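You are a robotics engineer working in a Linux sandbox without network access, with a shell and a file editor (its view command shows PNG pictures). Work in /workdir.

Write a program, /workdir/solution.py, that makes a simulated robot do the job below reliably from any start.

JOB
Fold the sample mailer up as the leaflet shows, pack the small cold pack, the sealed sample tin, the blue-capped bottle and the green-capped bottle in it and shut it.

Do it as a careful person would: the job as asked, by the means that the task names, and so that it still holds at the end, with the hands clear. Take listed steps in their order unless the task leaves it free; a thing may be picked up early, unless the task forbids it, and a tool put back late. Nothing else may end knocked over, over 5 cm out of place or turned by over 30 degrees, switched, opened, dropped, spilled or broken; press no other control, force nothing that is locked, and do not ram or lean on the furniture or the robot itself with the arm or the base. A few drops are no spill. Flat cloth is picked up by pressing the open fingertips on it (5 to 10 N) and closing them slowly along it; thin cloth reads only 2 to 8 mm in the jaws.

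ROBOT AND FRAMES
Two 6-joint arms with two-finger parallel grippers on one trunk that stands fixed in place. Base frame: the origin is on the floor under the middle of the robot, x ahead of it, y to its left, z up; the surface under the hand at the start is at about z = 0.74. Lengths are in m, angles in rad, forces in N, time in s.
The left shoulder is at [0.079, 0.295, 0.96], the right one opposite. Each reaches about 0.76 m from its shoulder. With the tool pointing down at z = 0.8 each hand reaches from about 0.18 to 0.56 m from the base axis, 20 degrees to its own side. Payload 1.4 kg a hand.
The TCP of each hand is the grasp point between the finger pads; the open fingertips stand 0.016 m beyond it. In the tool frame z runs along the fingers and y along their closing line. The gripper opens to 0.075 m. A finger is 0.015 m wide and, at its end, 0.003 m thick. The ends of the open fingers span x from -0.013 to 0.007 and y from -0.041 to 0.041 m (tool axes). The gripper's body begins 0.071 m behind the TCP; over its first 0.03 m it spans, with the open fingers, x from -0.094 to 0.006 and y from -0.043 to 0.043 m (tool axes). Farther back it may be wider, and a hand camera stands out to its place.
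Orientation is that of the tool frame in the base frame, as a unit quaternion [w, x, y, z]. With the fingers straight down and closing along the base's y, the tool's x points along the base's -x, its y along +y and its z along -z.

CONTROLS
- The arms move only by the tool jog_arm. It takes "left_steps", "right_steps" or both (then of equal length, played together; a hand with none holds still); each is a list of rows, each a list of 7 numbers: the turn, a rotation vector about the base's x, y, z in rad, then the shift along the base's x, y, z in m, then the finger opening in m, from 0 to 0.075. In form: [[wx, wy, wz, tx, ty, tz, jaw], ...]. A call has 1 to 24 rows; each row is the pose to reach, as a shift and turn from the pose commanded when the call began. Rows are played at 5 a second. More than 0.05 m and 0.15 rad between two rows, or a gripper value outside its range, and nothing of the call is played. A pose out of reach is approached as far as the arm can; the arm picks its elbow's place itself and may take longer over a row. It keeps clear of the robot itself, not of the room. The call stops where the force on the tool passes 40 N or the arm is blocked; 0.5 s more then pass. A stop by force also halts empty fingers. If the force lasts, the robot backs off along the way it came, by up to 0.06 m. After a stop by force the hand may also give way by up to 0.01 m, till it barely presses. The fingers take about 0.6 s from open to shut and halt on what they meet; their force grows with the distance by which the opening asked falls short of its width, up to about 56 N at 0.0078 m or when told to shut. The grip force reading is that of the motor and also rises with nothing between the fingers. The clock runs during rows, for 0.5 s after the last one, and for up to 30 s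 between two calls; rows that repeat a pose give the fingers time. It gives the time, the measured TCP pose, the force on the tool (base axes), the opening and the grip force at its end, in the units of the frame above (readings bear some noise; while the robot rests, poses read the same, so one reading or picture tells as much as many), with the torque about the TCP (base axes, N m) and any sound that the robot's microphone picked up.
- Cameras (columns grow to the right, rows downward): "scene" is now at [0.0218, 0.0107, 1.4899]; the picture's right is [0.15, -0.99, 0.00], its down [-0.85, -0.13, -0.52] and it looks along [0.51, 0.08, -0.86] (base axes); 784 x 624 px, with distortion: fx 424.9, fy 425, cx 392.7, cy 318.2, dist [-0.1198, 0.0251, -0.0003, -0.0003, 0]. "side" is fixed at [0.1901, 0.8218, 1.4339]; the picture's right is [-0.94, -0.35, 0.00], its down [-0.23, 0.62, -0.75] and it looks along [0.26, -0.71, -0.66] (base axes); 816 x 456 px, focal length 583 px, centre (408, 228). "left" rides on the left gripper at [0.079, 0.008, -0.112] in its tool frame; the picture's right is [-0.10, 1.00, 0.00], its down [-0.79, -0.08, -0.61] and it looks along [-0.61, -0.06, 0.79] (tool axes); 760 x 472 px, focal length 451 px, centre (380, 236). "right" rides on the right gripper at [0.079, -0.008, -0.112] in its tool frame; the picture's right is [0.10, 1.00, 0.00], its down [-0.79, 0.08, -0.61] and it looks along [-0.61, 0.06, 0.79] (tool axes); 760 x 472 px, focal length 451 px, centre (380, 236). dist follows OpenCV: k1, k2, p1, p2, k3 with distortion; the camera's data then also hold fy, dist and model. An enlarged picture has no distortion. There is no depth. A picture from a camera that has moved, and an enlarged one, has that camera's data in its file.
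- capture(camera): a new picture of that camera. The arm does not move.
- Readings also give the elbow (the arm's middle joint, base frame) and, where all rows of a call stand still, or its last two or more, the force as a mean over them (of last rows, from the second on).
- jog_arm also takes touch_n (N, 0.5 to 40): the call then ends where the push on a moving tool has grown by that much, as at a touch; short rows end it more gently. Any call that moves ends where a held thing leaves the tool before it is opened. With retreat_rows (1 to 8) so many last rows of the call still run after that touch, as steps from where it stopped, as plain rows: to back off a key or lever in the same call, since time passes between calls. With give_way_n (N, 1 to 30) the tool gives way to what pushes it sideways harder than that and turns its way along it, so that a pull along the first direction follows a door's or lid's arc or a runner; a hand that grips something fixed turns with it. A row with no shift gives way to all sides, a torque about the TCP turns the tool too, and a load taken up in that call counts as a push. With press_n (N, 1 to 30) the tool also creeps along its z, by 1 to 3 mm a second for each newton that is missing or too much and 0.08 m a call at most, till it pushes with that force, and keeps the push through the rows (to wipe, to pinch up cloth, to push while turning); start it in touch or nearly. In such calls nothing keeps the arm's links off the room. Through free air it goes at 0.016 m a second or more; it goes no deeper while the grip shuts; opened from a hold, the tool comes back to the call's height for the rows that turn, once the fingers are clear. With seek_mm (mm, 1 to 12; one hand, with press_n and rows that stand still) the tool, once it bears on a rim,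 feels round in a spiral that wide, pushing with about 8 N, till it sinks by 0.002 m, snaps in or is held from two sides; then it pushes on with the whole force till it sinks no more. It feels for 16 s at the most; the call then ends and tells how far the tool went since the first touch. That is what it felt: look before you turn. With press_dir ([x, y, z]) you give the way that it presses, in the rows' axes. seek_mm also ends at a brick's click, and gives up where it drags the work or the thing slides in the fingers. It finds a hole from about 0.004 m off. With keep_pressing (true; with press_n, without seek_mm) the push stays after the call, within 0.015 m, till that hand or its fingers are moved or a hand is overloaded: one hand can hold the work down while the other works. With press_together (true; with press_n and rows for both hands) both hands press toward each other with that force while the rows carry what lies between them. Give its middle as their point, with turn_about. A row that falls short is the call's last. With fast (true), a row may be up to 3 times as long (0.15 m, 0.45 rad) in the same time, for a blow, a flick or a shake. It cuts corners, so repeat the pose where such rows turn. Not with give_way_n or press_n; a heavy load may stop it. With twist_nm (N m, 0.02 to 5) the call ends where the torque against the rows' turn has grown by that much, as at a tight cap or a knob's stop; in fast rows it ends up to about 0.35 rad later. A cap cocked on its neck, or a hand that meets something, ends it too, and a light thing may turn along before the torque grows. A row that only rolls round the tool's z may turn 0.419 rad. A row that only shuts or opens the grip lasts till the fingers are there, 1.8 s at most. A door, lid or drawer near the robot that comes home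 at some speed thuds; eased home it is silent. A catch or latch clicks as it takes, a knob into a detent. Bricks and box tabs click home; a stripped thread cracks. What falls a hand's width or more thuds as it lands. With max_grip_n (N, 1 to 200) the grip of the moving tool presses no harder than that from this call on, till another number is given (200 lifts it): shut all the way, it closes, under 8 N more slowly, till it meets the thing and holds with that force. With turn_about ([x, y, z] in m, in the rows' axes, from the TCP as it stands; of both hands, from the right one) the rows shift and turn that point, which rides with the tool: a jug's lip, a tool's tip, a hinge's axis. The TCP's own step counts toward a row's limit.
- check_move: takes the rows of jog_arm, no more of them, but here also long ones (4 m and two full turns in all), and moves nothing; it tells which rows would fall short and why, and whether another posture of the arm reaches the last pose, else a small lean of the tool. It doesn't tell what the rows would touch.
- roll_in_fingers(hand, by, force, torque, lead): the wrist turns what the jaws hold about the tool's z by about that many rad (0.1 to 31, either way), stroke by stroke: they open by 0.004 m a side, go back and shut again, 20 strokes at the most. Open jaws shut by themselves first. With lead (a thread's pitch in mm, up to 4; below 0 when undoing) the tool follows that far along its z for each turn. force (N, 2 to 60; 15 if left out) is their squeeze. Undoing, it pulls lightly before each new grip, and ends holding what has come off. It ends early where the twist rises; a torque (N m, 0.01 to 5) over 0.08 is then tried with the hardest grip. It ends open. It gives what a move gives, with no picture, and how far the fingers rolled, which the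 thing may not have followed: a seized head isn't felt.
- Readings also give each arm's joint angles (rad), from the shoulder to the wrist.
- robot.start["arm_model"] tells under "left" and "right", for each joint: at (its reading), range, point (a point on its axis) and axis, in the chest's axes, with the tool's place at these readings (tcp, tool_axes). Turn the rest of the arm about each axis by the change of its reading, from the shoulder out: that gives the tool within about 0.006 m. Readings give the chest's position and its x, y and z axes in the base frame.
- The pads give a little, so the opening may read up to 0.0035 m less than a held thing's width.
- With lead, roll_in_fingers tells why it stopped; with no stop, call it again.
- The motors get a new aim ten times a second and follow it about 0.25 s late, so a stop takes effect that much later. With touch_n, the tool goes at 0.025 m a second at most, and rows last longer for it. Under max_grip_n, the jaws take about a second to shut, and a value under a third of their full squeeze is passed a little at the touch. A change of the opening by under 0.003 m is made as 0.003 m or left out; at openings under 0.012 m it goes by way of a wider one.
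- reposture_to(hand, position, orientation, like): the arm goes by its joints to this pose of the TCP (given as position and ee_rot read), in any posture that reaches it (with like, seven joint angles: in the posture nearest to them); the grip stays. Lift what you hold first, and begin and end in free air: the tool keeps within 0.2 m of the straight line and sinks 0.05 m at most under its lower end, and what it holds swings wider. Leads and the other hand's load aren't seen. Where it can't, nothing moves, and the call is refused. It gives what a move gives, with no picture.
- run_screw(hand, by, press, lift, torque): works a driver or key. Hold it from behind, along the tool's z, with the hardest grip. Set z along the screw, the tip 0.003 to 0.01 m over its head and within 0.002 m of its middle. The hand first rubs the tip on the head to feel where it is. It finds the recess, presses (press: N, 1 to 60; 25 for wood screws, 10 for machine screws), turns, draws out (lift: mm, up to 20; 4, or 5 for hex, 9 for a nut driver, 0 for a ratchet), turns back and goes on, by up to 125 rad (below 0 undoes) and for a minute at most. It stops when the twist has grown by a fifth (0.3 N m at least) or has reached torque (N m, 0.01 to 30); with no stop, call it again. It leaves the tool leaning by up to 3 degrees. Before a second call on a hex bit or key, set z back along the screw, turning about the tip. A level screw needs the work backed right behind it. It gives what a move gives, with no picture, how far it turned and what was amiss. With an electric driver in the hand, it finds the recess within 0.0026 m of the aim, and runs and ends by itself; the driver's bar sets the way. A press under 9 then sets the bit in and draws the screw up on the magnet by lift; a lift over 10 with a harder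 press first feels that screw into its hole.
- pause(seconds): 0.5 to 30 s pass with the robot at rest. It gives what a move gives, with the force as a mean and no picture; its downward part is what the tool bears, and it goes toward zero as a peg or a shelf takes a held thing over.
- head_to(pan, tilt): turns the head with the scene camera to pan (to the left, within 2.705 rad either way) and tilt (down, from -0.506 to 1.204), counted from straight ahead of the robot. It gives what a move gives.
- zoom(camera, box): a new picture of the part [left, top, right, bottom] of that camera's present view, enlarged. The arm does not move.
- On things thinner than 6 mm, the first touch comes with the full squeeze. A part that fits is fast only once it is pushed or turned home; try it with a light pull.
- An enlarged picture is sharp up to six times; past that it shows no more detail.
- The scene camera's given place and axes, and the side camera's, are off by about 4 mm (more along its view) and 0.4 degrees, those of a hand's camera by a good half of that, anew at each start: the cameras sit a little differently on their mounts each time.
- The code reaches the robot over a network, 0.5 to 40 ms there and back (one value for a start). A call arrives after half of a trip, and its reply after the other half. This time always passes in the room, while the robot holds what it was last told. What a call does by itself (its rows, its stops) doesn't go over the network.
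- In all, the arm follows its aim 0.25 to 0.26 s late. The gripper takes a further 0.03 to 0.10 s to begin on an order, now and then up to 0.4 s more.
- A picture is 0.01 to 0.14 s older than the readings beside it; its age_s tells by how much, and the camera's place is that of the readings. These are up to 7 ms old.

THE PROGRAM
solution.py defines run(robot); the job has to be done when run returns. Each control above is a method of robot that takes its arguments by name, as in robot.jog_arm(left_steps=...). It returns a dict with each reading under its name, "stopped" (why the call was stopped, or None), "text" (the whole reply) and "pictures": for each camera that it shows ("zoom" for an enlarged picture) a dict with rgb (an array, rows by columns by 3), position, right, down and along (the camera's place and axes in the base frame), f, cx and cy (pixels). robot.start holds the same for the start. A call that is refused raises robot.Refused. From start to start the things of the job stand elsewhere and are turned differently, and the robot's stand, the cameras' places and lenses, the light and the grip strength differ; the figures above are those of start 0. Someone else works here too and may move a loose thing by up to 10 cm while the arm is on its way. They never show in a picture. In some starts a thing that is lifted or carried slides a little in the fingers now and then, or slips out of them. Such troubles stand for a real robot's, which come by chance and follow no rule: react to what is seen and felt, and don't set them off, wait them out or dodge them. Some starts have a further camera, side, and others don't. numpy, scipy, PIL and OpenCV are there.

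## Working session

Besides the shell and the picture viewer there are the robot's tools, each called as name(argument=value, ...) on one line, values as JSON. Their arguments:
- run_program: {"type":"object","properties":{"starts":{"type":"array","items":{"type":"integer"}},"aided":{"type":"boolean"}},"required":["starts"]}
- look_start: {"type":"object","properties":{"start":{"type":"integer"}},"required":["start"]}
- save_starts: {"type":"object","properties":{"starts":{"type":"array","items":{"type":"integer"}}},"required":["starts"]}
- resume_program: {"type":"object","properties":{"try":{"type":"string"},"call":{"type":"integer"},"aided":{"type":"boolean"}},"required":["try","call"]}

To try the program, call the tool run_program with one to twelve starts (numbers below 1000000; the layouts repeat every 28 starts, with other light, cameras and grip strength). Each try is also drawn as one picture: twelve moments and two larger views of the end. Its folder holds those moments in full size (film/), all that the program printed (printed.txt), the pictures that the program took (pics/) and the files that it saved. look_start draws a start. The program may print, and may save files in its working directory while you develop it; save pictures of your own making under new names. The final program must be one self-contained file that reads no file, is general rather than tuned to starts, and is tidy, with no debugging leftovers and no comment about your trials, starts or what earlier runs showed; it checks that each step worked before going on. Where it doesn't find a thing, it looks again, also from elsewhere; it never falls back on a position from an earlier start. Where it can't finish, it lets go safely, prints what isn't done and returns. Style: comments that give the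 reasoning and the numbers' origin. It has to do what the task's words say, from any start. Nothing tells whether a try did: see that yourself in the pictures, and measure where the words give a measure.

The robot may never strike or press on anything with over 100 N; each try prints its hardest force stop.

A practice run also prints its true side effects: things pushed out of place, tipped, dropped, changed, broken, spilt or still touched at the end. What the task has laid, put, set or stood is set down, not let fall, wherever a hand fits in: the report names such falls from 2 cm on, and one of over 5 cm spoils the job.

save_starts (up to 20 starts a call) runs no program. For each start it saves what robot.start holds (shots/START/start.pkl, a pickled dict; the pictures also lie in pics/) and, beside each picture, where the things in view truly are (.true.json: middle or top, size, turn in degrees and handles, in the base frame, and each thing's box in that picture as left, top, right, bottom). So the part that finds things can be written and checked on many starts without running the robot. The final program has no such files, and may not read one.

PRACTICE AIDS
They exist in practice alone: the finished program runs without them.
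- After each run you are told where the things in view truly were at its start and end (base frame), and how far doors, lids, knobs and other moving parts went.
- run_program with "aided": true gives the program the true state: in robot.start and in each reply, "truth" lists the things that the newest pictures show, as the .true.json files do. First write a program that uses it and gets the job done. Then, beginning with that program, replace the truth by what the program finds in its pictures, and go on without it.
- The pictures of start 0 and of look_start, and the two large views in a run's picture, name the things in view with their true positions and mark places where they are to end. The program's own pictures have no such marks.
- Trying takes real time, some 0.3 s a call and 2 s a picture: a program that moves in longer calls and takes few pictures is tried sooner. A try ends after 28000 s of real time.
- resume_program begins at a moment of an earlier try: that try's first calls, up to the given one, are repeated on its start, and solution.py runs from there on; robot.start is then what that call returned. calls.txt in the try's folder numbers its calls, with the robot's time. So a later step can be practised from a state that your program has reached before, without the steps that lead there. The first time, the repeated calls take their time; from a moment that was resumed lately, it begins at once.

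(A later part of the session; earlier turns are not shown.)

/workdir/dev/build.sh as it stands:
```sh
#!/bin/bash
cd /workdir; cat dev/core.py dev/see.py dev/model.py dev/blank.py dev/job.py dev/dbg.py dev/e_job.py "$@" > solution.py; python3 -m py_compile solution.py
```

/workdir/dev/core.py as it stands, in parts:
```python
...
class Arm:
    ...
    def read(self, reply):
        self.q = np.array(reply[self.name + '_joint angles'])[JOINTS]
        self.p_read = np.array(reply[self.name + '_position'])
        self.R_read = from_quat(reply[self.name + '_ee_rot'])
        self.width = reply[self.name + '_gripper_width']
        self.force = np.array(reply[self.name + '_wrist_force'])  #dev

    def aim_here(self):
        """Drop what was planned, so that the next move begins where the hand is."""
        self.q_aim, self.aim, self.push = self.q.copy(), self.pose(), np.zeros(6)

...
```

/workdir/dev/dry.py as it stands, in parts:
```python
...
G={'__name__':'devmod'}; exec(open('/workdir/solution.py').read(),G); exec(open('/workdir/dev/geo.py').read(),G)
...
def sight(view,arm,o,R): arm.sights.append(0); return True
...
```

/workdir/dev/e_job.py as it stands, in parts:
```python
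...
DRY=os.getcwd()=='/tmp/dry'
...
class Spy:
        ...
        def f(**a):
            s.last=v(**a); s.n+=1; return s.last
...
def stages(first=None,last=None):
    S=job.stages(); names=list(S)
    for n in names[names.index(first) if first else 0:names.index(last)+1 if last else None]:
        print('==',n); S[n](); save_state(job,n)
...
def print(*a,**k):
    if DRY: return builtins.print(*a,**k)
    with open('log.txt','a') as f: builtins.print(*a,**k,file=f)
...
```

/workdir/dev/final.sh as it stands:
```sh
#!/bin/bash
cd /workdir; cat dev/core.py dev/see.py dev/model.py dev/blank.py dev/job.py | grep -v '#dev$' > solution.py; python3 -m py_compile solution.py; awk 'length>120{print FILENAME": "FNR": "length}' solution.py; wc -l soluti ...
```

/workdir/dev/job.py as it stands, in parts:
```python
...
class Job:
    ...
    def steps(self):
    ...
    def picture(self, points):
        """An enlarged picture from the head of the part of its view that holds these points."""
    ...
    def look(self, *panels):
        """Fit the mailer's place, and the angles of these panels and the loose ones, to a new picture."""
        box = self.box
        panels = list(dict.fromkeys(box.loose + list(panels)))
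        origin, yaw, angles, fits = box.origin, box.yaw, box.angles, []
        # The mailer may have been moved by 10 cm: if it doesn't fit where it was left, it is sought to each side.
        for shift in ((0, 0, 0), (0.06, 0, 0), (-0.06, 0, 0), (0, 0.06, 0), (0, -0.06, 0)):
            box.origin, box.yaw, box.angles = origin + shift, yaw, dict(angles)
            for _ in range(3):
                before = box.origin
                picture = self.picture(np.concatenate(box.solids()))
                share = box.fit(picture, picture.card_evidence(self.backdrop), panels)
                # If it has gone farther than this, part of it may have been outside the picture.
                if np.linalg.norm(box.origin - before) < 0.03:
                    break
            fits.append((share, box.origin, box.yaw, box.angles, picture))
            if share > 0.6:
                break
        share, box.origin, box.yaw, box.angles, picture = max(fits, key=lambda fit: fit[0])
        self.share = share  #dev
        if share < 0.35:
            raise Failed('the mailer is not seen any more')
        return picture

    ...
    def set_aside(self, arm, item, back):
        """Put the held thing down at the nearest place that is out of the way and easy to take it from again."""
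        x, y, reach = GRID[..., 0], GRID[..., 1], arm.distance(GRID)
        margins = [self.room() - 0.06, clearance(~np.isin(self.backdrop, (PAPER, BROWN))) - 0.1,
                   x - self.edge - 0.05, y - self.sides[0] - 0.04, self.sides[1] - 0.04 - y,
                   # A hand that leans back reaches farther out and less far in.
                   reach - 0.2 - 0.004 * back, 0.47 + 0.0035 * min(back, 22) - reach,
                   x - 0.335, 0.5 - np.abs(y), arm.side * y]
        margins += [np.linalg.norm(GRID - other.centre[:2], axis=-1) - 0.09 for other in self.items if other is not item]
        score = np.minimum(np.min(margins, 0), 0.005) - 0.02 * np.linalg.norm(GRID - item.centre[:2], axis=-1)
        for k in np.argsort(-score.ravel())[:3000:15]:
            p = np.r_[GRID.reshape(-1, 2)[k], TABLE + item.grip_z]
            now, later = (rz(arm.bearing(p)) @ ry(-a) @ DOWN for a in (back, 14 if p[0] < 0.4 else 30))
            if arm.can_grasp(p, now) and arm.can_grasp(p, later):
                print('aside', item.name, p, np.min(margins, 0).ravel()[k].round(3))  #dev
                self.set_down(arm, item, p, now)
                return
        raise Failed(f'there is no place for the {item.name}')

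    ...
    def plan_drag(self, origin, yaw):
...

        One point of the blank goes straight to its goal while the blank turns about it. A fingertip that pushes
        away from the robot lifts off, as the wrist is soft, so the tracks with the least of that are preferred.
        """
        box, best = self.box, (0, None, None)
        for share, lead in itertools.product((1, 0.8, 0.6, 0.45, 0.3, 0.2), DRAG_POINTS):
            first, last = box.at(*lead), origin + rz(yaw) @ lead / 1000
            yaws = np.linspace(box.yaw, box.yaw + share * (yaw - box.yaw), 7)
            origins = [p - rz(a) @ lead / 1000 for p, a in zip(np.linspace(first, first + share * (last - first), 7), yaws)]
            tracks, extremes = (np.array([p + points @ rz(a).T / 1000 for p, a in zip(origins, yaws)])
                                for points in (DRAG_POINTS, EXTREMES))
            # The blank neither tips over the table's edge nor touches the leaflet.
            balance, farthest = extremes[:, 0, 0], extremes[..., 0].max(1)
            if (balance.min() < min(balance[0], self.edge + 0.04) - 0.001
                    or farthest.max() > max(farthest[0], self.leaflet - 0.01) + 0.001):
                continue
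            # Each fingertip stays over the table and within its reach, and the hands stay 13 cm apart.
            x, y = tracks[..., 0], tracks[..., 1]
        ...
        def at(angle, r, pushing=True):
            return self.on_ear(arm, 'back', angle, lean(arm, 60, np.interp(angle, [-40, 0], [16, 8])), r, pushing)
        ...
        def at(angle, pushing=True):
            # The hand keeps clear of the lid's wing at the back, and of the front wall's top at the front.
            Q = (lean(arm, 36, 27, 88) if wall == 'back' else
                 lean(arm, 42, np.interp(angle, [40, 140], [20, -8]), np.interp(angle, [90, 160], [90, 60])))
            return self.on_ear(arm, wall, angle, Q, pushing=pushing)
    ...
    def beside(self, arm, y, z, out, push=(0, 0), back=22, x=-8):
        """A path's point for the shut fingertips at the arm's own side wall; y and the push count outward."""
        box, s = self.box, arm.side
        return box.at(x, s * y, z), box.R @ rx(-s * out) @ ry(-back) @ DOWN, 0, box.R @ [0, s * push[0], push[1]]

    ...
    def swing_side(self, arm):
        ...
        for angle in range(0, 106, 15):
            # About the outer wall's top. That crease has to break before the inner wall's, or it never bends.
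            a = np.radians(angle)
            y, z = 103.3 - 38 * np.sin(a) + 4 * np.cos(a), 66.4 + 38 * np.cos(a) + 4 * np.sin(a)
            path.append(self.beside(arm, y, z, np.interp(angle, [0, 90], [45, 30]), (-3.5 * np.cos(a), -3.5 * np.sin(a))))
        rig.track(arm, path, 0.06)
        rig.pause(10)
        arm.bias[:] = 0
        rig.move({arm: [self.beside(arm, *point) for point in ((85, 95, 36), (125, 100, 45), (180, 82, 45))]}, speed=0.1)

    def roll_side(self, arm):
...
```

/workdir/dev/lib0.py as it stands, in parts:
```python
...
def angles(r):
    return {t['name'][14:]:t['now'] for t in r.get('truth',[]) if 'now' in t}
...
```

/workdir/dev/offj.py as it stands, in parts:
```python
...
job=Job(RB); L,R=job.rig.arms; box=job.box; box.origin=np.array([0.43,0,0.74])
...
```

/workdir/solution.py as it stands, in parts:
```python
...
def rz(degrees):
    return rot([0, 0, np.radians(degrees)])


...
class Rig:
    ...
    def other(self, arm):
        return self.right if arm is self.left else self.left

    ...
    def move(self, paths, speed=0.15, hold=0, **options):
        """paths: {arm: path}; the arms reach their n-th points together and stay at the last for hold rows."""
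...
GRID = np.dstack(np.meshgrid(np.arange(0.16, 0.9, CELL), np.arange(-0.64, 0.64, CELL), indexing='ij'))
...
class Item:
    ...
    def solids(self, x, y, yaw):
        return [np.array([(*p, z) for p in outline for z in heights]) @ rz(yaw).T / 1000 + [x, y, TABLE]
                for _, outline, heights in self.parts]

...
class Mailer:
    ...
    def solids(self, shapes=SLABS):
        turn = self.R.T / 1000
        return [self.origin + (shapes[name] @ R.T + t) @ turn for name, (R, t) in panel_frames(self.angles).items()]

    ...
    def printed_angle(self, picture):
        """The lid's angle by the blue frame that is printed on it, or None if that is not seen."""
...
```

```bash
cd /workdir; sed -n 800,1110p dev/job.py; cat dev/dbg.py dev/e_job.py dev/x.py dev/x3.py dev/dry.py dev/lg.sh dev/sumlog.py
```

```text
        for part in ([(100, 102, 36, 0.07, (-1, -0.5)), (64, 94, 26, 0.07, (-1, -1.5))],
                     [(56, 78, 19, 0.07, (0, -2.5)), (54, 63, 12, 0.066, (0, -3))],
                     [(55, 44, 6, 0.054, (0, -3))], [(63, 30, 2, 0.044, (0, -2))], [(76, 22, 0, 0.03, (0, -1))]):
            self.follow()
            rig.track(arm, [self.astride(arm, *point) for point in part], 0.05)
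        arm.bias[:] = 0
        rig.move({arm: [self.astride(arm, 86, 21, 0, 0.02), self.astride(arm, 91, 21, 0, 0.013)]})

    def seat_side(self, arm):
        """Squeeze the wall near its foot, and press its top with the palm, so that the tabs click into their slots."""
        rig, box, s = self.rig, self.box, arm.side
        for _ in range(3):
            rig.go(arm, *self.astride(arm, 99, 21, 0, 0), hold=5, max_grip_n=200)
            print('  squeezed', box.local(arm.pose()[0]), arm.width)  #dev
            # Outer wall, ear and inner wall are 9 mm together.
            if arm.width < 0.0105:
                break
            rig.go(arm, *self.astride(arm, 82, 20, 0, 0.024, (0, -3)), hold=2)
        # With the grip eased, and then opened, the inner wall can slide down between the pads.
        p, Q = self.astride(arm, 99, 17, 0, 0, back=51)[:2]
        rig.go(arm, p, Q, push=wrench(-18 * UP, Q @ PALM), hold=3, max_grip_n=8)
        rig.go(arm, jaw=0.014, push=wrench(-22 * UP, Q @ PALM), hold=3)
        self.peek(box.at(0, 100 * s, 50), half=130)  #dev
        rig.move({arm: [(None, None, 0.026), (box.at(10, 99 * s, 100), Q), (box.at(-10, 160 * s, 120),)]}, max_grip_n=200)

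    def side_wall(self, arm):
        box, clicks = self.box, self.rig.clicks
        outer, top, inner = panels = [arm.name + part for part in (' outer wall', ' wall top', ' inner wall')]
        locked = dict(zip(panels, (90, 87, 93)))

        def go():
            self.come_near(arm)
            if box.angles[outer] < 35 or box.angles[top] + box.angles[inner] < 35:
                self.swing_side(arm)
            self.roll_side(arm)
            self.seat_side(arm)
            self.park(arm)
            box.angles.update(locked)
        # A leaning back wall holds its ear up under the wall's top, and the tabs can't reach their slots.
        self.until(lambda: box.angles['back wall'] > 85, partial(self.straighten, arm), 'the back wall does not stand')
        self.until(lambda: box.angles[outer] > 83 and self.rig.clicks > clicks, go,
                   f'the {arm.name} side wall does not lock', panels=panels)
        box.angles.update(locked)

    def side_walls(self):
        for arm in self.rig.arms:
            self.side_wall(arm)
        self.box.loose.remove('back wall')
        self.box.angles['back wall'] = 90

    # ----------------------------------------------------------------------------------------------------- packing

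    def place(self, arm, item, back):
        """Carry the held thing over the side wall (66 mm high) and set it down on the mailer's floor."""
        rig, box, s = self.rig, self.box, arm.side
        entry, y, rise = item.berth
        z = rise + 1000 * (item.grip_z + BOARD)
        # Near a side wall the hand leans inward, a degree for each mm, as its fingers thicken toward their roots.
        Q, first, last = (box.R @ rx(k - np.clip(k, -62, 62)) @ ry(-back) @ DOWN for k in (0, entry, y))
        over = np.clip(entry, -63, 63)
        rig.move({arm: [(box.at(-10, 240 * s, 55), Q), (box.at(-10, 190 * s, 112),), (box.at(0, over, 110), first),
                        (box.at(0, over, 85),)]})
        rig.settle(arm)
        rig.go(arm, box.at(2, entry, 42), speed=0.06)
        rig.settle(arm)
        rig.go(arm, box.at(2, entry, z + 4), speed=0.03)
        print('  lowered', box.local(arm.pose()[0]), box.local(arm.aim[0]), arm.width)  #dev
        if (arm.pose()[0] - arm.aim[0])[2] > 0.012:
            raise Stopped(f'the {item.name} is caught on something')
        # It goes a little toward the back, which leaves the flap room behind the front wall.
        rig.go(arm, box.at(8, y, z + 4), last, speed=0.03)
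        rig.settle(arm)
        rig.go(arm, box.at(8, y, z), speed=0.015, hold=1)
        print('  placed', box.local(arm.pose()[0]), arm.width)  #dev
        arm.load, item.centre = None, box.at(8, y, 0)
        rig.go(arm, jaw=item.width + 0.006, hold=3)
        rig.go(arm, box.at(0, np.clip(y, -60, 60), 100), speed=0.08)
        rig.go(arm, box.at(-20, 200 * s, 130))

    def seen_inside(self, item):
        """How much of the thing's hues the head sees through the mailer's opening; 1 for its whole outline."""
        box = self.box
        opening = np.array([box.at(x, y, 66) for x in (-50, 50) for y in (-93, 93)])
        picture = self.picture(opening)
        seen = picture.cover(sum(picture.maps[hue] for hue, _, _ in item.parts), [opening])[0]
        print('  packed?', item.name, round(seen / picture.cover(np.ones_like(picture.light), item.solids(*box.origin[:2], 0))[0], 2))  #dev
        return seen / picture.cover(np.ones_like(picture.light), item.solids(*box.origin[:2], 0))[0]

    def pack(self, item):
        def go():
            self.let_go()
            self.find_items([item])
            arm, back = self.pick(item)
            if back in PACKING_LEANS:
                self.place(arm, item, back)
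            else:
                self.set_aside(arm, item, back)
            self.park(arm)
        # The front wall and a bottle's label hide up to half of a thing that is in.
        before = self.seen_inside(item)
        self.until(lambda: self.seen_inside(item) > before + 0.3, go, f'the {item.name} is not packed', 7)

    # ----------------------------------------------------------------------------------------- flap, wings and lid

    def bend_flap(self, arm):
        """Pinch the flap by its corner and roll it over; from 116 degrees it comes back to about 62."""
        rig, box, s = self.rig, self.box, arm.side
        x, z = unit([1, -s, 0]), unit([-1, -s, 0])

        def pinching(lid, flap):
            p, R = box.on('flap', (258, 62 * s, 1.5), lid=lid, flap=flap)
            return p, R @ np.c_[x, np.cross(z, x), z]
        # The lid leans back meanwhile, so that the hand need not go so low over the mailer.
        first, bent, eased = (box.angles['lid'], box.angles['flap']), (-30, 116), (-22, 65)
        p, Q = pinching(*first)
        rig.move({arm: [(box.at(20, 200 * s, 200), box.R @ lean(arm, 45, 20, -40), 0.075),
                        (p + box.R @ [0, 0.06 * s, 0], Q), (p,)]})
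        rig.settle(arm, within=0.003)
        rig.grip(arm, 5)
        rig.move({arm: [pinching(*a) for a in np.linspace(first, bent, 10)]})
        rig.settle(arm, within=0.003)
        rig.pause(3)
        arm.bias[:] = 0
        rig.move({arm: [pinching(*a) for a in np.linspace(bent, eased, 6)]})
        self.unpinch(arm, 0.04)
        rig.go(arm, box.at(20, 200 * s, 200), box.R @ lean(arm, 45, 20, 0))

    def flap(self):
        box, arm = self.box, self.rig.left

        def go():
            self.hold_for(arm, 40)
            self.bend_flap(arm)
            self.park(arm)
            box.angles['flap'] = 61
        self.until(lambda: box.angles['flap'] > 50, go, 'the flap does not stay bent')

    def break_wing(self, arm):
        """Pinch the wing and turn it once, which also brings the lid upright.

        A crease that has never been bent is five times as stiff: a mere push on the wing would fold the lid.
        """
        rig, box, wing = self.rig, self.box, arm.name + ' wing'
        upright = box.on(wing, np.zeros(3), lid=0, **{wing: 0})[1]

        def pinching(lid, angle):
            p, R = box.on(wing, (170, 118 * arm.side, 1.5), lid=lid, **{wing: angle})
            return p, R @ upright.T @ box.R @ lean(arm, 66, 0, 90)
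        # The hand comes from 15 degrees in front of the wing: pointing straight along y, its wrist would be stretched.
        first, bent, eased = (box.angles['lid'], 15), (10, 42), (1, 18)
        p, Q = pinching(*first)
        rig.move({arm: [(box.at(30, 215 * arm.side, 130), box.R @ lean(arm, 60, 10, 60), 0.06),
                        (p - 0.06 * Q[:, 2], Q), (p,)]})
        rig.settle(arm, within=0.003)
        rig.grip(arm, 4)
        print('  wing pinch', arm.width)  #dev
        rig.move({arm: [pinching(*a) for a in np.linspace(first, bent, 5)]}, hold=2)
        self.peek(box.at(60, 90 * arm.side, 110), half=170)  #dev
        rig.go(arm, *pinching(*eased))
        self.unpinch(arm, 0.02)
        self.peek(box.at(60, 90 * arm.side, 110), half=170)  #dev
        box.angles.update(zip(('lid', wing), eased))

    def on_wing(self, arm, y, n, jaw, push=(0, 0), lid=0):
        """A path's point; y, n: how far the front pad's tip is outside the wing's crease and in front of the lid."""
        box, s = self.box, arm.side
        p, R = box.on('lid', (164, s * (91.6 + y), 1.5 + n), lid=lid)
        Q = box.R @ lean(arm, np.interp(y, [-20, 30], [75, 66]), 0, 90)
        return p + jaw / 2 * box.R[:, 0], Q, jaw, R @ [0, s * push[0], push[1]]

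    def bend_wing(self, arm):
        """The front finger sweeps the wing round while the other stays behind the lid; then the two squeeze it."""
        rig, box, s = self.rig, self.box, arm.side
        lid = box.angles['lid']
        rig.move({arm: [(box.at(30, 215 * s, 130), box.R @ lean(arm, 60, 10, 60), 0.02),
                        self.on_wing(arm, 95, 10, 0.02, lid=lid), self.on_wing(arm, 85, -33, 0.02, lid=lid)]})
        rig.settle(arm, within=0.004)
        rig.go(arm, *self.on_wing(arm, 30, -33, 0.02, lid=lid), speed=0.08)
        rig.settle(arm, within=0.003)
        path = []
        for angle in range(10, 131, 20):
            a = np.radians(angle)
            out, normal = np.array([np.cos(a), np.sin(a)]), np.array([-np.sin(a), np.cos(a)])
            y, n = np.interp(angle, [30, 90], [31, 37]) * out - (1.5 + 3 * max(np.cos(a), 0)) * normal
            # At first the push bends the lid forward too, by 15 degrees.
            path.append(self.on_wing(arm, y, n, np.interp(angle, [10, 70], [0.02, 0.075]),
                                     np.interp(angle, [10, 130], [1.5, 3]) * normal,
                                     np.interp(angle, [10, 90], [lid + 15, -5])))
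        rig.track(arm, path + [self.on_wing(arm, -30, 24, 0.045, (-1.5, 0))], 0.06)
        # 18 mm at 30 mm from the crease make 156 degrees, which leave it at 90. Past 96 it would meet a bottle.
        rig.go(arm, *self.on_wing(arm, -30, 15, 0.018, (-1.5, 0)), speed=0.06, hold=20)
        self.peek(box.at(60, 90 * s, 110), half=170)  #dev
        arm.bias[:] = 0
        # The wing stands out 57 mm, so the wide-open fingers just pass it and the lid.
        rig.move({arm: [self.on_wing(arm, -25, 63, 0.075), self.on_wing(arm, 70, 63, 0.075),
                        (box.at(-10, 210 * s, 140), box.R @ lean(arm, 45, 15, 60))]}, speed=0.08)

    def wing(self, arm):
        box, wing = self.box, arm.name + ' wing'

        def go():
            self.hold_for(arm, 40)
            if box.angles[wing] < 12:
                self.break_wing(arm)
            self.bend_wing(arm)
            self.park(arm)
            box.angles[wing] = 89
        # The wing's slanted edge finds its way inside the side wall from 80 degrees on.
        self.until(lambda: box.angles[wing] > 80, go, f'the {wing} does not stay bent', panels=[wing])

    def astride_lid(self, arm, back):
        """The hand with its jaws opening along the mailer's x, and the direction from the near finger to the far."""
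        Q = self.box.R @ lean(arm, 28, back, 90)
        return Q, Q[:, 1] * np.sign(Q[:, 1] @ self.box.R[:, 0])

    def on_flap(self, arm, lid, flap, back, force=0, off=0):
        """A path's point: the near fingertip on the flap, the far one on the lid or, while that is steep, behind it."""
        box, (Q, across) = self.box, self.astride_lid(arm, back)
        p = box.on('flap', (264, 0, -off), lid=lid, flap=flap)[0]
        hinge, R = box.on('lid', (118.6, 0, 0), lid=lid)
        jaw = np.interp(flap, [91, 100], [0.075, min((hinge - p) @ R[:, 2] / (across @ R[:, 2]), 0.075)])
        return p + jaw / 2 * across, Q, jaw, force * unit(box.R[:, 0] - UP)

    def on_lid(self, arm, lid, force, back=10, jaw=0.06):
        """A path's point: the far fingertip on the lid, 31 mm from its front edge."""
        Q, across = self.astride_lid(arm, back)
        return self.box.on('lid', (192, 0, 0), lid=lid)[0] - jaw / 2 * across, Q, jaw, -force * UP

    def back_up(self, arm):
        """The shut fingers stand behind the back wall, so that the mailer can't be pushed away."""
        box, s = self.box, arm.side
        self.rig.move({arm: [(box.at(85, 150 * s, 130), box.R @ lean(arm, 54, 0, 90), 0), (box.at(80, -15 * s, 48),),
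                             (box.at(68, -15 * s, 48),)]})
        self.rig.settle(arm, within=0.002)

    def tuck(self, arm):
        """Bring the lid down with the flap bent in so far (114 degrees) that its edge passes inside the front wall."""
        rig, box, other = self.rig, self.box, self.rig.other(arm)
        lid, s = box.angles['lid'], other.side
        # A lid that is part of the way down already is not lifted again, as long as the flap can still go in.
        least = min(lid + 4, 44)
        p, Q = self.on_flap(arm, lid, min(box.angles['flap'], 55), np.interp(lid, [0, 50], [36, 18]), off=14)[:2]
        rig.go(other, box.at(-20, 200 * s, 140))
        # The other hand finds room behind the mailer once the lid leans forward by 25 degrees.
        if lid > 25:
            self.back_up(other)
        rig.move({arm: [(box.at(0, 170 * arm.side, 220), Q, 0.075), (p + box.R @ [0, 0.13 * arm.side, 0.015],),
                        (p + 0.015 * UP,), (p,)]})
        rig.track(arm, [self.on_flap(arm, max(a, least), flap, np.interp(max(a, least), [0, 32], [32, 20]), force)
                        for a, flap, force in ((0, 76, 1), (15, 86, 2), (24, 94, 2.5), (32, 100, 3))], 0.06)
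        if lid <= 25:
            self.back_up(other)
        rig.track(arm, [self.on_flap(arm, max(a, least), flap, back, 4) for a, flap, back in
                        ((40, 108, 25), (46, 113, 29), (50, 114, 32), (56, 114, 36), (62, 112, 40))], 0.05)
        self.peek(box.at(0, 0, 70), half=170)  #dev
        # The flap is in from 56 degrees on. The near finger rises off it while the far one keeps the lid down.
        rig.track(arm, [self.on_lid(arm, a, 4, back, jaw)
                        for a, back, jaw in ((68, 32, 0.041), (73, 22, 0.044), (78, 12, 0.05))], 0.05)
        self.peek(box.at(0, 0, 70), half=170)  #dev
        arm.bias[:] = 0
        rig.move({arm: [self.on_lid(arm, 84, 4)], other: [(box.at(85, -15 * s, 55),), (box.at(90, 150 * s, 130),)]},
                 speed=0.08)

    def press_lid(self, arm, force):
        """Held down for a while, the lid's crease loses most of its spring, and the flap's friction keeps it shut."""
        rig = self.rig
        rig.move({arm: [self.on_lid(arm, 89, 4), self.on_lid(arm, 89, force)]}, speed=0.05, hold=2)
        print('  lid', self.box.local(arm.pose()[0]), arm.force)  #dev
        rig.pause(25)
        self.let_up(arm, 0.06 * UP)
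        self.peek(self.box.at(0, 0, 50), half=170)  #dev

    def shut(self):
        rig, box, arm = self.rig, self.box, self.rig.right

        def done():
            # From the head, a lid that is over a third of the way down lies within the mailer's outline;
            # from then on the print on it tells its angle.
            box.angles['lid'] = box.printed_angle(self.picture(np.concatenate(box.solids()))) or min(box.angles['lid'], 35)
            return box.angles['lid'] > 86

        def go():
            self.let_go()
            self.look()
            # Only a flap that is inside the front wall keeps the lid down farther than 65 degrees.
            if box.angles['lid'] < 65:
                self.tuck(arm)
                self.press_lid(arm, 9)
            else:
                p, Q, jaw, _ = self.on_lid(arm, box.angles['lid'], 0)
                rig.move({arm: [(p + 0.06 * UP, Q, jaw), (p + 0.012 * UP,)]})
                self.press_lid(arm, 18)
            self.park()
            box.angles.update({'lid': 90, 'flap': 89})
        self.until(done, go, 'the lid does not stay shut')


def run(robot):
    job = Job(robot)
    steps = job.steps()
    for k, (_, step) in enumerate(steps):
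        try:
            step()
        except Failed as reason:
            job.retreat()
            print(f'Stopped, because {reason}. Not done: ' + '; '.join(name for name, _ in steps[k:]) + '.')
            return
    print('The mailer is folded, packed and shut.')

import pickle, os, glob
np.set_printoptions(precision=4, suppress=True, linewidth=200)
def save_state(obj, name):
    _reg()
    rig = getattr(obj, 'rig', obj); robot = rig.robot; rig.robot = None; rep = rig.reply; rig.reply = None
    pickle.dump(obj, open(f'state_{name}.pkl', 'wb')); rig.robot = robot; rig.reply = rep
    print('CHECKPOINT', name, 'time', rep['time'])
def load_state(robot, path):
    _reg()
    obj = pickle.load(open(path, 'rb')); rig = getattr(obj, 'rig', obj); rig.robot = robot; rig.reply = robot.start
    return obj
def zoom_at(robot, cam, view, P, half):
    u, v = view.project(P); H, W = view.rgb.shape[:2]; a = half; b = half * H / W
    u = np.clip(u, a, W - a); v = np.clip(v, b, H - b)
    return robot.zoom(camera=cam, box=[int(u - a), int(v - b), int(u + a), int(v + b)])
def short(n): return ''.join(w[0] for w in n[14:].split()).upper() if n[14:] not in ('lid',) else 'lid'
def tr(r):
    t = r.get('truth', []); m = [x for x in t if x['name'] == 'sample mailer']
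    return (f"{m[0]['centre']} y{m[0]['yaw'] + 90} t{m[0]['tilt']} " if m else '') + ' '.join(f"{short(x['name'])}={x['now']:.0f}" for x in sorted(t, key=lambda x: x['name']) if 'now' in x and abs(x['now']) > 0.6)
import sys, types
def _reg():
    m = types.ModuleType('devmod'); m.__dict__.update(globals()); sys.modules['devmod'] = m
    for v in list(globals().values()):
        if isinstance(v, type) and v.__module__ in ('<run_path>', 'devmod'): v.__module__ = 'devmod'

PEEK=True
DRY=os.getcwd()=='/tmp/dry'
def mine(n): return n[14:].replace('lid wing','wing').replace('tuck ','')
class Spy:
    """keeps the newest truth"""
    def __init__(s,r): s.r=r; s.last=r.start; s.n=0
    def __getattr__(s,k):
        v=getattr(s.r,k)
        if k in('start','Refused') or not callable(v): return v
        def f(**a):
            s.last=v(**a); s.n+=1; return s.last
        return f
def _peek(self,p=None,half=130,cam='side',update=False,tag=''):
    if not PEEK: return
    rig=self.rig; v=getattr(rig,'sidev',None)
    if v is None or cam=='scene': cam,v,half='scene',self.head,half*0.65
    r=zoom_at(rig.robot,cam,v,self.box.at(0,0,30) if p is None else p,half)
    print('   truth',tag,tr(r))
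Job.peek=_peek
_look=Job.look
def look(self,*panels,**k):
    box=self.box; panels=list(dict.fromkeys(box.loose+list(panels))); before=(box.origin.copy(),box.yaw,dict(box.angles))
    if DRY and hasattr(self,'edge'):
        self.nlook=getattr(self,'nlook',0)+1
        if hasattr(self,'planned'): box.origin,box.yaw=self.planned; box.origin=np.r_[box.origin[:2],TABLE]; del self.planned
        self.share=1
        for p in panels: box.angles[p]+=10*(0<=box.angles[p]<20 and p in('flap','front wall'))
        return None
    pic=_look(self,*panels,**k); r=self.rig.robot.last
    T={mine(t['name']):t['now'] for t in r.get('truth',[]) if 'now' in t}; m=[t for t in r.get('truth',[]) if t['name']=='sample mailer']
    err=f"err {((box.origin[:2]-m[0]['centre'][:2])*1000).round().astype(int)} {(box.yaw-m[0]['yaw']-90+180)%360-180:.1f}" if m else ''
    print(f"LOOK t{self.rig.reply['time']:.0f}",box.origin[:2].round(3),round(box.yaw,1),f'q{self.share:.2f}',err,' '.join(f"{short('sample mailer '+p)}={box.angles[p]:.0f}/{T.get(p,float('nan')):.0f}" for p in panels),'|',' '.join(f"{short('sample mailer '+p)}={v:.0f}" for p,v in sorted(T.items()) if p not in panels and abs(v-box.angles[p])>3))
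    self.nlook=getattr(self,'nlook',0)+1
    pickle.dump(dict(pic=r['pictures']['zoom'],shift=self.head_shift,turn=self.head_turn,backdrop=self.backdrop.astype(np.int8),before=before,after=(box.origin,box.yaw,dict(box.angles)),panels=panels,truth=r.get('truth'),q=[a.q for a in self.rig.arms]),open(f'look_{self.nlook:02d}.pkl','wb'))
    return pic
Job.look=look
def tip(a): return box.local(a.pose()[0]).round(1)
def begin(robot,path=None):
    global rig,L,R,job,box
    robot=Spy(robot)
    if path: job=load_state(robot,path)
    else:
        job=Job(robot)
        job.rig.sidev=View(robot.start['pictures']['side']) if 'side' in robot.start['pictures'] else None
    rig=job.rig; L,R=rig.arms; box=job.box
def stages(first=None,last=None):
    S=job.stages(); names=list(S)
    for n in names[names.index(first) if first else 0:names.index(last)+1 if last else None]:
        print('==',n); S[n](); save_state(job,n)
import builtins, traceback
def print(*a,**k):
    if DRY: return builtins.print(*a,**k)
    with open('log.txt','a') as f: builtins.print(*a,**k,file=f)
def guard(f):
    def run(robot):
        try: f(robot); msg='DONE'
        except Failed as e: msg=f'FAILED {e}'
        except Exception: msg=traceback.format_exc()[-600:]
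        print(msg); builtins.print(msg)
    return run
@guard
def run(robot):
    begin(robot)
    stages()
_tuck=Job.tuck; _onflap=Job.on_flap
def tuck(self,*a):
    bad=not hasattr(self,'tucked') and int(self.edge*400)%3==0; self.tucked=1
    if bad:
        print('  SPOILT'); self.on_flap=lambda arm,lid,flap,*r,**k:_onflap(self,arm,min(lid,40),min(flap,92),*r,**k)
    try: _tuck(self,*a)
    finally:
        if bad: del self.on_flap
Job.tuck=tuck
@guard
def run(robot):
    begin(robot)
    stages()
"""dry run of solution.py against an ideal robot: python errors, IK misses, arm-arm and beam gaps"""
import sys, os, pickle, numpy as np
os.makedirs('/tmp/dry',exist_ok=True); os.chdir('/tmp/dry')
G={'__name__':'devmod'}; exec(open('/workdir/solution.py').read(),G); exec(open('/workdir/dev/geo.py').read(),G)
class Fake:
    class Refused(Exception): pass
    def __init__(s):
        s.s0=pickle.load(open('/workdir/shots/%s/start.pkl'%os.environ.get('S',0),'rb')); s.arms={n:G['Arm'](n,s.s0) for n in ('left','right')}
        s.t=0; s.n=0; s.jaw={n:0.075 for n in s.arms}; s.start=dict(s.s0); s.rig=None
        s.truth=None
    def sync(s,rig):
        s.rig=rig
        for a in rig.arms: b=s.arms[a.name]; b.q=a.q.copy(); b.cmd=a.cmd; s.jaw[a.name]=a.jaw
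    def reply(s):
        r={'time':round(s.t,1),'stopped':None,'text':'heard: click' if s.width()==0.009 else '','pictures':{k:s.s0['pictures']['scene' if k=='zoom' else k] for k in ('left','right','scene','side','zoom')}}
        r['truth']=[]
        for n,a in s.arms.items():
            p,R=a.chain(a.q)[:2]; r[n+'_joint angles']=list(np.insert(a.q,2,0)); r[n+'_position']=list(p); r[n+'_ee_rot']=G['to_quat'](R)
            r[n+'_gripper_width']=s.jaw[n] if s.jaw[n]>0 else s.width(); r[n+'_wrist_force']=[0,0,0]; r[n+'_torque']=[0,0,0]; r[n+'_gripper_force']=0
        return r
    def width(s):
        f=sys._getframe()
        while f:
            if 'item' in f.f_locals and f.f_code.co_name in('pick','place','set_down'): return f.f_locals['item'].width
            if f.f_code.co_name=='span_fold': return 0.06
            if f.f_code.co_name=='seat_side': return 0.009
            f=f.f_back
        return 0.002
    def goto(s,n,p,R):
        a=s.arms[n]; a.q,miss=a.solve(p+R@G['TIP'],R,a.q); return miss
    def check(s):
        S={n:G['arm_spheres'](a,a.q,s.jaw[n]) for n,a in s.arms.items()}
        return G['gap'](S['left'],S['right']),min(G['beam'](x) for x in S.values())
    def jog_arm(s,**k):
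        s.n+=1; rows={n:k[n+'_steps'] for n in s.arms if n+'_steps' in k}; c0={n:s.arms[n].cmd for n in rows}; worst=((999,),999); miss=0
        for i in range(len(next(iter(rows.values())))):
            for n in rows:
                r=rows[n][i]; a=s.arms[n]; a.cmd=(c0[n][0]+r[3:6],G['rot'](r[:3])@c0[n][1]); miss=max(miss,s.goto(n,*a.cmd)); s.jaw[n]=r[6]
            s.t+=0.2
            if i%3==0 or i==len(rows[n])-1:
                g,b=s.check(); worst=(min(worst[0],g),min(worst[1],b))
        s.t+=0.5
        if worst[0][0]<9 or worst[1]<15 or miss>0.003: print(f'  DRY call {s.n}: gap {worst[0]} beam {worst[1]} miss {miss:.3f}', [f.lineno for f in __import__('traceback').extract_stack()[1:-4]][-2:])
        return s.reply()
    def reposture_to(s,hand,position,orientation,like=None):
        s.arms[hand].cmd=(np.array(position),G['from_quat'](orientation)); s.goto(hand,*s.arms[hand].cmd); s.t+=2; return s.reply()
    def pause(s,seconds): s.t+=seconds; return s.reply()
    def capture(s,camera): return s.reply()
    def zoom(s,camera,box): return s.reply()
    def head_to(s,**k): return s.reply()
robot=Fake(); ls=G['load_state']
def load_state(rb,path):
    obj=ls(rb,path); robot.sync(getattr(obj,'rig',obj)); return obj
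G['load_state']=load_state; G['save_state']=lambda *a: None
import json,glob
def sight(view,arm,o,R): arm.sights.append(0); return True
G['sight']=sight; G['Arm'].calibrate=lambda s: np.zeros(1)
T={t['name']:t for f in glob.glob('/workdir/shots/%s/pics/*.true.json'%os.environ.get('S',0)) for t in json.load(open(f))['things']}
def find(s,picture,backdrop,away=()):
    if s.centre is None: t=[x for k,x in T.items() if s.name in k][0]; s.centre=np.array([*t['centre'][:2],0.74]); s.yaw=t['yaw']
    s.score=s.fill=1; return True
G['Item'].find=G['Item'].fit=find
def find_backdrop(picture,box,e,sides):
    g=G['GRID']; return ((g[...,0]>e+0.44)&(abs(g[...,1]-box.origin[1])<0.25)).astype(np.float32)
G['find_backdrop']=find_backdrop
G['Job'].seen_inside=lambda s,i: float(np.linalg.norm(i.centre-s.box.origin)<0.1); G['Mailer'].printed_angle=lambda s,p: 91 if s.angles['lid']>80 else None
G['Picture'].__init__=(lambda f: lambda s,pic: f(s,pic) if not hasattr(G.get('job'),'edge') else G['View'].__init__(s,pic))(G['Picture'].__init__)
G['run'](robot); print('dry time',round(robot.t),'calls',robot.n)
#!/bin/bash
# lg.sh run start from [to]
f=/workdir/runs/$1_start$2/log.txt; [ -f $f ] || f=$(ls /workdir/runs/$1_start$2/*/log.txt)
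sed -n "/== $3/,/== ${4:-zzz}/p" $f | grep -v "^sight\|CHECKP" | sed 's/np.float64//g; s/-capped bottle//; s/array//g; s/\([0-9]\.[0-9][0-9][0-9]\)[0-9]*/\1/g; s/\([0-9][0-9]\)\.[0-9]\+/\1/g' | tr -s ' ' | cut -c1-${W:-200}
import sys,re,glob
run=sys.argv[1]
for d in sorted(glob.glob(f'/workdir/runs/{run}_start*'),key=lambda s:int(re.search(r'start(\d+)',s)[1])):
    try: L=open(d+'/log.txt').read().split('\n')
    except Exception: continue
    out=[];cur=None;t0=0
    for l in L:
        if l.startswith('=='): cur=dict(n=l[3:],look=0,ev=[]); out.append(cur)
        elif cur is None: continue
        elif l.startswith('LOOK'):
            cur['look']+=1; q=float(re.search(r'q(\d\.\d+)',l)[1])
            if q<0.8: cur['ev'].append(f'q{q}')
        elif l.startswith('RETREAT'): cur['ev'].append('RETREAT')
        elif 'reply:' in l:
            if '40 N' in l: cur['ev'].append('40N')
            elif 'left the tool' in l: cur['ev'].append('slip')
            elif 'out of reach' in l: cur['ev'].append('reach')
            elif 'heard' in l and 'click' not in l: cur['ev'].append(l.split('heard:')[1].strip())
            elif 'heard' not in l and 'stopped' in l: cur['ev'].append(l[9:70])
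        elif ' miss ' in l and 'miss' not in cur['ev']: cur['ev'].append('miss')
    usual=dict(survey=1,turn_blank=5,lift_edges=6,back_wall=1,front_wall=1,square_up=1,rb_ear=3,rf_ear=2,lb_ear=3,lf_ear=2,left_side=2,right_side=2,flap=2,left_wing=1,right_wing=2,shut=2,pack0=1,pack1=1,pack2=1,pack3=1,make_room=3,keep_room=0,cal_left=1,cal_right=1)
    print(re.search(r'start\d+',d)[0],L[-2][:60] if len(L)>1 else '','|','; '.join(f"{c['n']} {c['look']} {' '.join(c['ev'])}".strip() for c in out if c['ev'] or c['look']>usual.get(c['n'],1)))
```

```bash
cd /workdir; python3 - <<'E'
import re
s=open('dev/e_job.py').read()
s=s.replace("if DRY and hasattr(self,'edge'):","if DRY and self.edge is not None:")
s=s.replace("S=job.stages(); names=list(S)","S=dict(zip('survey cal_left cal_right make_room turn_blank keep_room lift_edges back_wall front_wall square_up rb_ear rf_ear lb_ear lf_ear side_walls pack0 pack1 pack2 pack3 flap left_wing right_wing shut'.split(),(f for _,f in job.steps()),strict=True)); names=list(S)")
open('dev/e_job.py','w').write(s)
s=open('dev/sumlog.py').read()
s=s.replace("left_side=2,right_side=2","left_side=2,right_side=2,side_walls=4")
open('dev/sumlog.py','w').write(s)
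s=open('dev/dry.py').read()
s=s.replace("""def sight(view,arm,o,R): arm.sights.append(0); return True
G['sight']=sight; G['Arm'].calibrate=lambda s: np.zeros(1)""","""lc=G['locate_camera']
G['locate_camera']=lambda v,b,r: lc(v,b,r) if r[0]<10 else (v.c,v.R,np.eye(6),True)
G['Arm'].calibrate=lambda s: s.aim_here()""")
s=s.replace("if not hasattr(G.get('job'),'edge')","if getattr(G.get('job'),'edge',None) is None")
s=s.replace("f.f_code.co_name in('pick','place','set_down')","f.f_code.co_name in('pick','place','set_down','set_aside')")
open('dev/dry.py','w').write(s)
E
cat dev/offj.py dev/dryall.sh; ls shots | head -30; dev/build.sh dev/x.py; S=0 timeout 500 python3 dev/dry.py | grep "miss [lr]\|Error\|dry\|DRY\|FAIL\|File\|DONE\|==" | head -80
```

```text
import numpy as np, pickle
exec(open('/workdir/solution.py').read().split('import pickle, os')[0]); exec(open('/workdir/dev/geo.py').read())
np.set_printoptions(precision=2,suppress=True,linewidth=200)
class RB: start=pickle.load(open('/workdir/shots/0/start.pkl','rb'))
job=Job(RB); L,R=job.rig.arms; box=job.box; box.origin=np.array([0.43,0,0.74])
def chk(tag,a,p,Q,jaw=0,*_,below=8,**ang):
    q,m=min((a.solve(p,Q,np.array(q0)) for q0 in (a.q_aim,[0.7*a.side,0.7,1.7,0.3,1.57,0],)),key=lambda x:x[1]); a.q_aim=q
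    S=arm_spheres(a,q,jaw); c=clearance(S,box.origin,box.R,{**box.angles,**ang},below)
    print(tag,box.local(p).round(),f'miss{m*1000:.0f}' if m>0.001 else '',{k.replace('left ','L').replace('right ','R'):v for k,v in c.items()}); return S
for S in 0 1 2 3 4 5 6 7 8 9 10 11 12 13; do ( echo -n "#$S "; S=$S python3 dev/dry.py 2>&1 | grep "miss [lr]\|Error\|DRY\|FAIL\|File$1" | uniq | sed 's/np.float64//g; s/-capped bottle//; s/array//g; s/\([0-9]\.[0-9][0-9][0-9]\)[0-9]*/\1/g' | tr '\n' ';' | tr -s ' ' | cut -c1-900; echo ) > /tmp/d$S.txt & if (( S % 2 )); then wait; fi; done; for S in 0 1 2 3 4 5 6 7 8 9 10 11 12 13; do grep . /tmp/d$S.txt; done
0
1
10
11
12
13
2
3
4
5
6
7
8
9
== survey
== cal_left
== cal_right
== make_room
  File "<string>", line 2070, in run
  File "<string>", line 2078, in run
  File "<string>", line 2063, in stages
  File "<string>", line 1236, in make_room
  File "<string>", line 959, in until
  File "<string>", line 948, in repeat
  File "<string>", line 1219, in done
  File "<string>", line 1192, in room
TypeError: clearance() missing 3 required positional arguments: 'o', 'Rm', and 'angles'
  File "<string>", line 2070, in run
  File "<string>", line 2078, in run
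  File "<string>", line 2063, in stages
  File "<string>", line 1236, in make_room
  File "<string>", line 959, in until
  File "<string>", line 948, in repeat
  File "<string>", line 1219, in done
  File "<string>", line 1192, in room
TypeError: clearance() missing 3 required positional arguments: 'o', 'Rm', and 'angles'
dry time 55 calls 17
```

```bash
cd /workdir; grep -n "^def \|^[A-Z_]* *=" dev/geo.py; sed -i 's/\bclearance\b/box_gap/g' dev/geo.py dev/offj.py; nproc; S=0 timeout 550 python3 dev/dry.py | grep "miss [lr]\|Error\|dry\|DRY\|FAIL\|File\|DONE\|==" | head -80
```

```text
3:def _line(a,b,n): return [np.array(a,float)+(np.array(b,float)-a)*t for t in np.linspace(0,1,n)]
4:def hand_spheres(jaw):
20:def arm_spheres(a,q,jaw):
32:def poly_dist(P,poly):
40:TAGS=['tip','finger','body','cam','wrist','forearm']
41:def clearance(S,o,Rm,angles,below=8):
49:def gap(S,T):
52:def draw(Ss,o,Rm,angles,size=380,scale=0.75,title=''):
69:def offline(start=0):
71:def beam(S):
2
== survey
== cal_left
== cal_right
== make_room
== turn_blank
== keep_room
== lift_edges
== back_wall
== front_wall
== square_up
== rb_ear
== rf_ear
== lb_ear
== lf_ear
== side_walls
== pack0
== pack1
== pack2
== pack3
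== flap
== left_wing
== right_wing
== shut
DONE
DONE
dry time 1073 calls 560
```

```bash
cd /workdir; python3 - <<'E'
import sys; sys.path.insert(0,'dev')
import os; os.chdir('dev')
s=open('job.py').read()
def rep(a,b):
    global s
    assert s.count(a)==1,(a,s.count(a)); s=s.replace(a,b)
rep("""        margins += [np.linalg.norm(GRID - other.centre[:2], axis=-1) - 0.09 for other in self.items if other is not item]
""","""        margins += [np.linalg.norm(GRID - each.centre[:2], axis=-1) - 0.09 for each in self.items if each is not item]
""")
rep("""            origins = [p - rz(a) @ lead / 1000 for p, a in zip(np.linspace(first, first + share * (last - first), 7), yaws)]
""","""            leads = np.linspace(first, first + share * (last - first), 7)
            origins = [p - rz(a) @ lead / 1000 for p, a in zip(leads, yaws)]
""")
rep("""            a = np.radians(angle)
            y, z = 103.3 - 38 * np.sin(a) + 4 * np.cos(a), 66.4 + 38 * np.cos(a) + 4 * np.sin(a)
            path.append(self.beside(arm, y, z, np.interp(angle, [0, 90], [45, 30]), (-3.5 * np.cos(a), -3.5 * np.sin(a))))
""","""            cos, sin = np.cos(np.radians(angle)), np.sin(np.radians(angle))
            y, z = 103.3 - 38 * sin + 4 * cos, 66.4 + 38 * cos + 4 * sin
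            path.append(self.beside(arm, y, z, np.interp(angle, [0, 90], [45, 30]), (-3.5 * cos, -3.5 * sin)))
""")
rep("""        rig.move({arm: [self.beside(arm, *point) for point in ((85, 95, 36), (125, 100, 45), (180, 82, 45))]}, speed=0.1)
""","""        way_out = (85, 95, 36), (125, 100, 45), (180, 82, 45)
        rig.move({arm: [self.beside(arm, *point) for point in way_out]}, speed=0.1)
""")
rep("""        rig.move({arm: [(None, None, 0.026), (box.at(10, 99 * s, 100), Q), (box.at(-10, 160 * s, 120),)]}, max_grip_n=200)
""","""        way_out = [(None, None, 0.026), (box.at(10, 99 * s, 100), Q), (box.at(-10, 160 * s, 120),)]
        rig.move({arm: way_out}, max_grip_n=200)
""")
rep("""            box.angles['lid'] = box.printed_angle(self.picture(np.concatenate(box.solids()))) or min(box.angles['lid'], 35)
""","""            picture = self.picture(np.concatenate(box.solids()))
            box.angles['lid'] = box.printed_angle(picture) or min(box.angles['lid'], 35)
""")
open('job.py','w').write(s)
E
dev/final.sh
cat > dev/names.py <<'E'
import ast,builtins,symtable,re,sys
src=open('/workdir/solution.py').read(); tree=ast.parse(src)
top=symtable.symtable(src,'s','exec'); glob={s.get_name() for s in top.get_symbols() if s.is_assigned() or s.is_imported() or s.is_namespace()}
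used=set()
def walk(t):
    for s in t.get_symbols():
        n=s.get_name()
        if s.is_referenced() and (s.is_global() or t is top):
            used.add(n)
            if n not in glob and not hasattr(builtins,n): print('undefined',t.get_name(),n)
        if t.get_type()=='function' and s.is_local() and not s.is_referenced() and n not in('_','self') and not n.startswith('.'):
            def deep(t): return any(n in [x.get_name() for x in c.get_symbols() if x.is_free()] or deep(c) for c in t.get_children())
            if not deep(t): print('unused local',t.get_name(),t.get_lineno(),n)
    for c in t.get_children(): walk(c)
walk(top); print('unused globals',glob-used)
attrs_l={n.attr for n in ast.walk(tree) if isinstance(n,ast.Attribute) and isinstance(n.ctx,ast.Load)}
attrs_s={n.attr for n in ast.walk(tree) if isinstance(n,ast.Attribute) and isinstance(n.ctx,ast.Store)}
meth={f.name for c in tree.body if isinstance(c,ast.ClassDef) for f in c.body if isinstance(f,ast.FunctionDef)}
print('never read',(attrs_s|meth)-attrs_l)
own={n.attr for n in ast.walk(tree) if isinstance(n,ast.Attribute) and isinstance(n.value,ast.Name) and n.value.id in('self','arm','a','box','rig','item','picture','view','other','holder')}
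print('never set',own-attrs_s-meth)
E
python3 dev/names.py; dev/build.sh dev/x.py; timeout 560 bash dev/dryall.sh
```

```text
1953 solution.py
unused local circle 83 r
unused local move 297 hold
unused local play 322 t
unused local play 322 w
unused local play 322 jaw
unused local play 322 played
unused local recover 344 shift
unused local recover 344 turn
unused local settle 375 within
unused local solids 575 x
unused local solids 575 y
unused local solids 575 yaw
unused local solids 575 heights
unused local hues 579 on_mat
unused local solids 711 shapes
unused local solids 711 turn
unused local fit 726 axis
unused local fit 726 least
unused local contrast 778 R
unused local contrast 778 t
unused local find_items 1084 others
unused local find_items 1084 picture
unused local others 1085 item
unused local room 1160 box
unused local room 1160 sides
unused local genexpr 1244 points
unused local drag 1266 down
unused local drag 1266 leans
unused local over_the_lid 1419 box
unused local tuck 1884 least
unused globals {'rim', 'run'}
never read set()
never set set()
#0 
#1 
#2 
#3 
#4 
#5 
#6 
#7 
#8 
#9 
#10 
#11 
#12 
#13 
```

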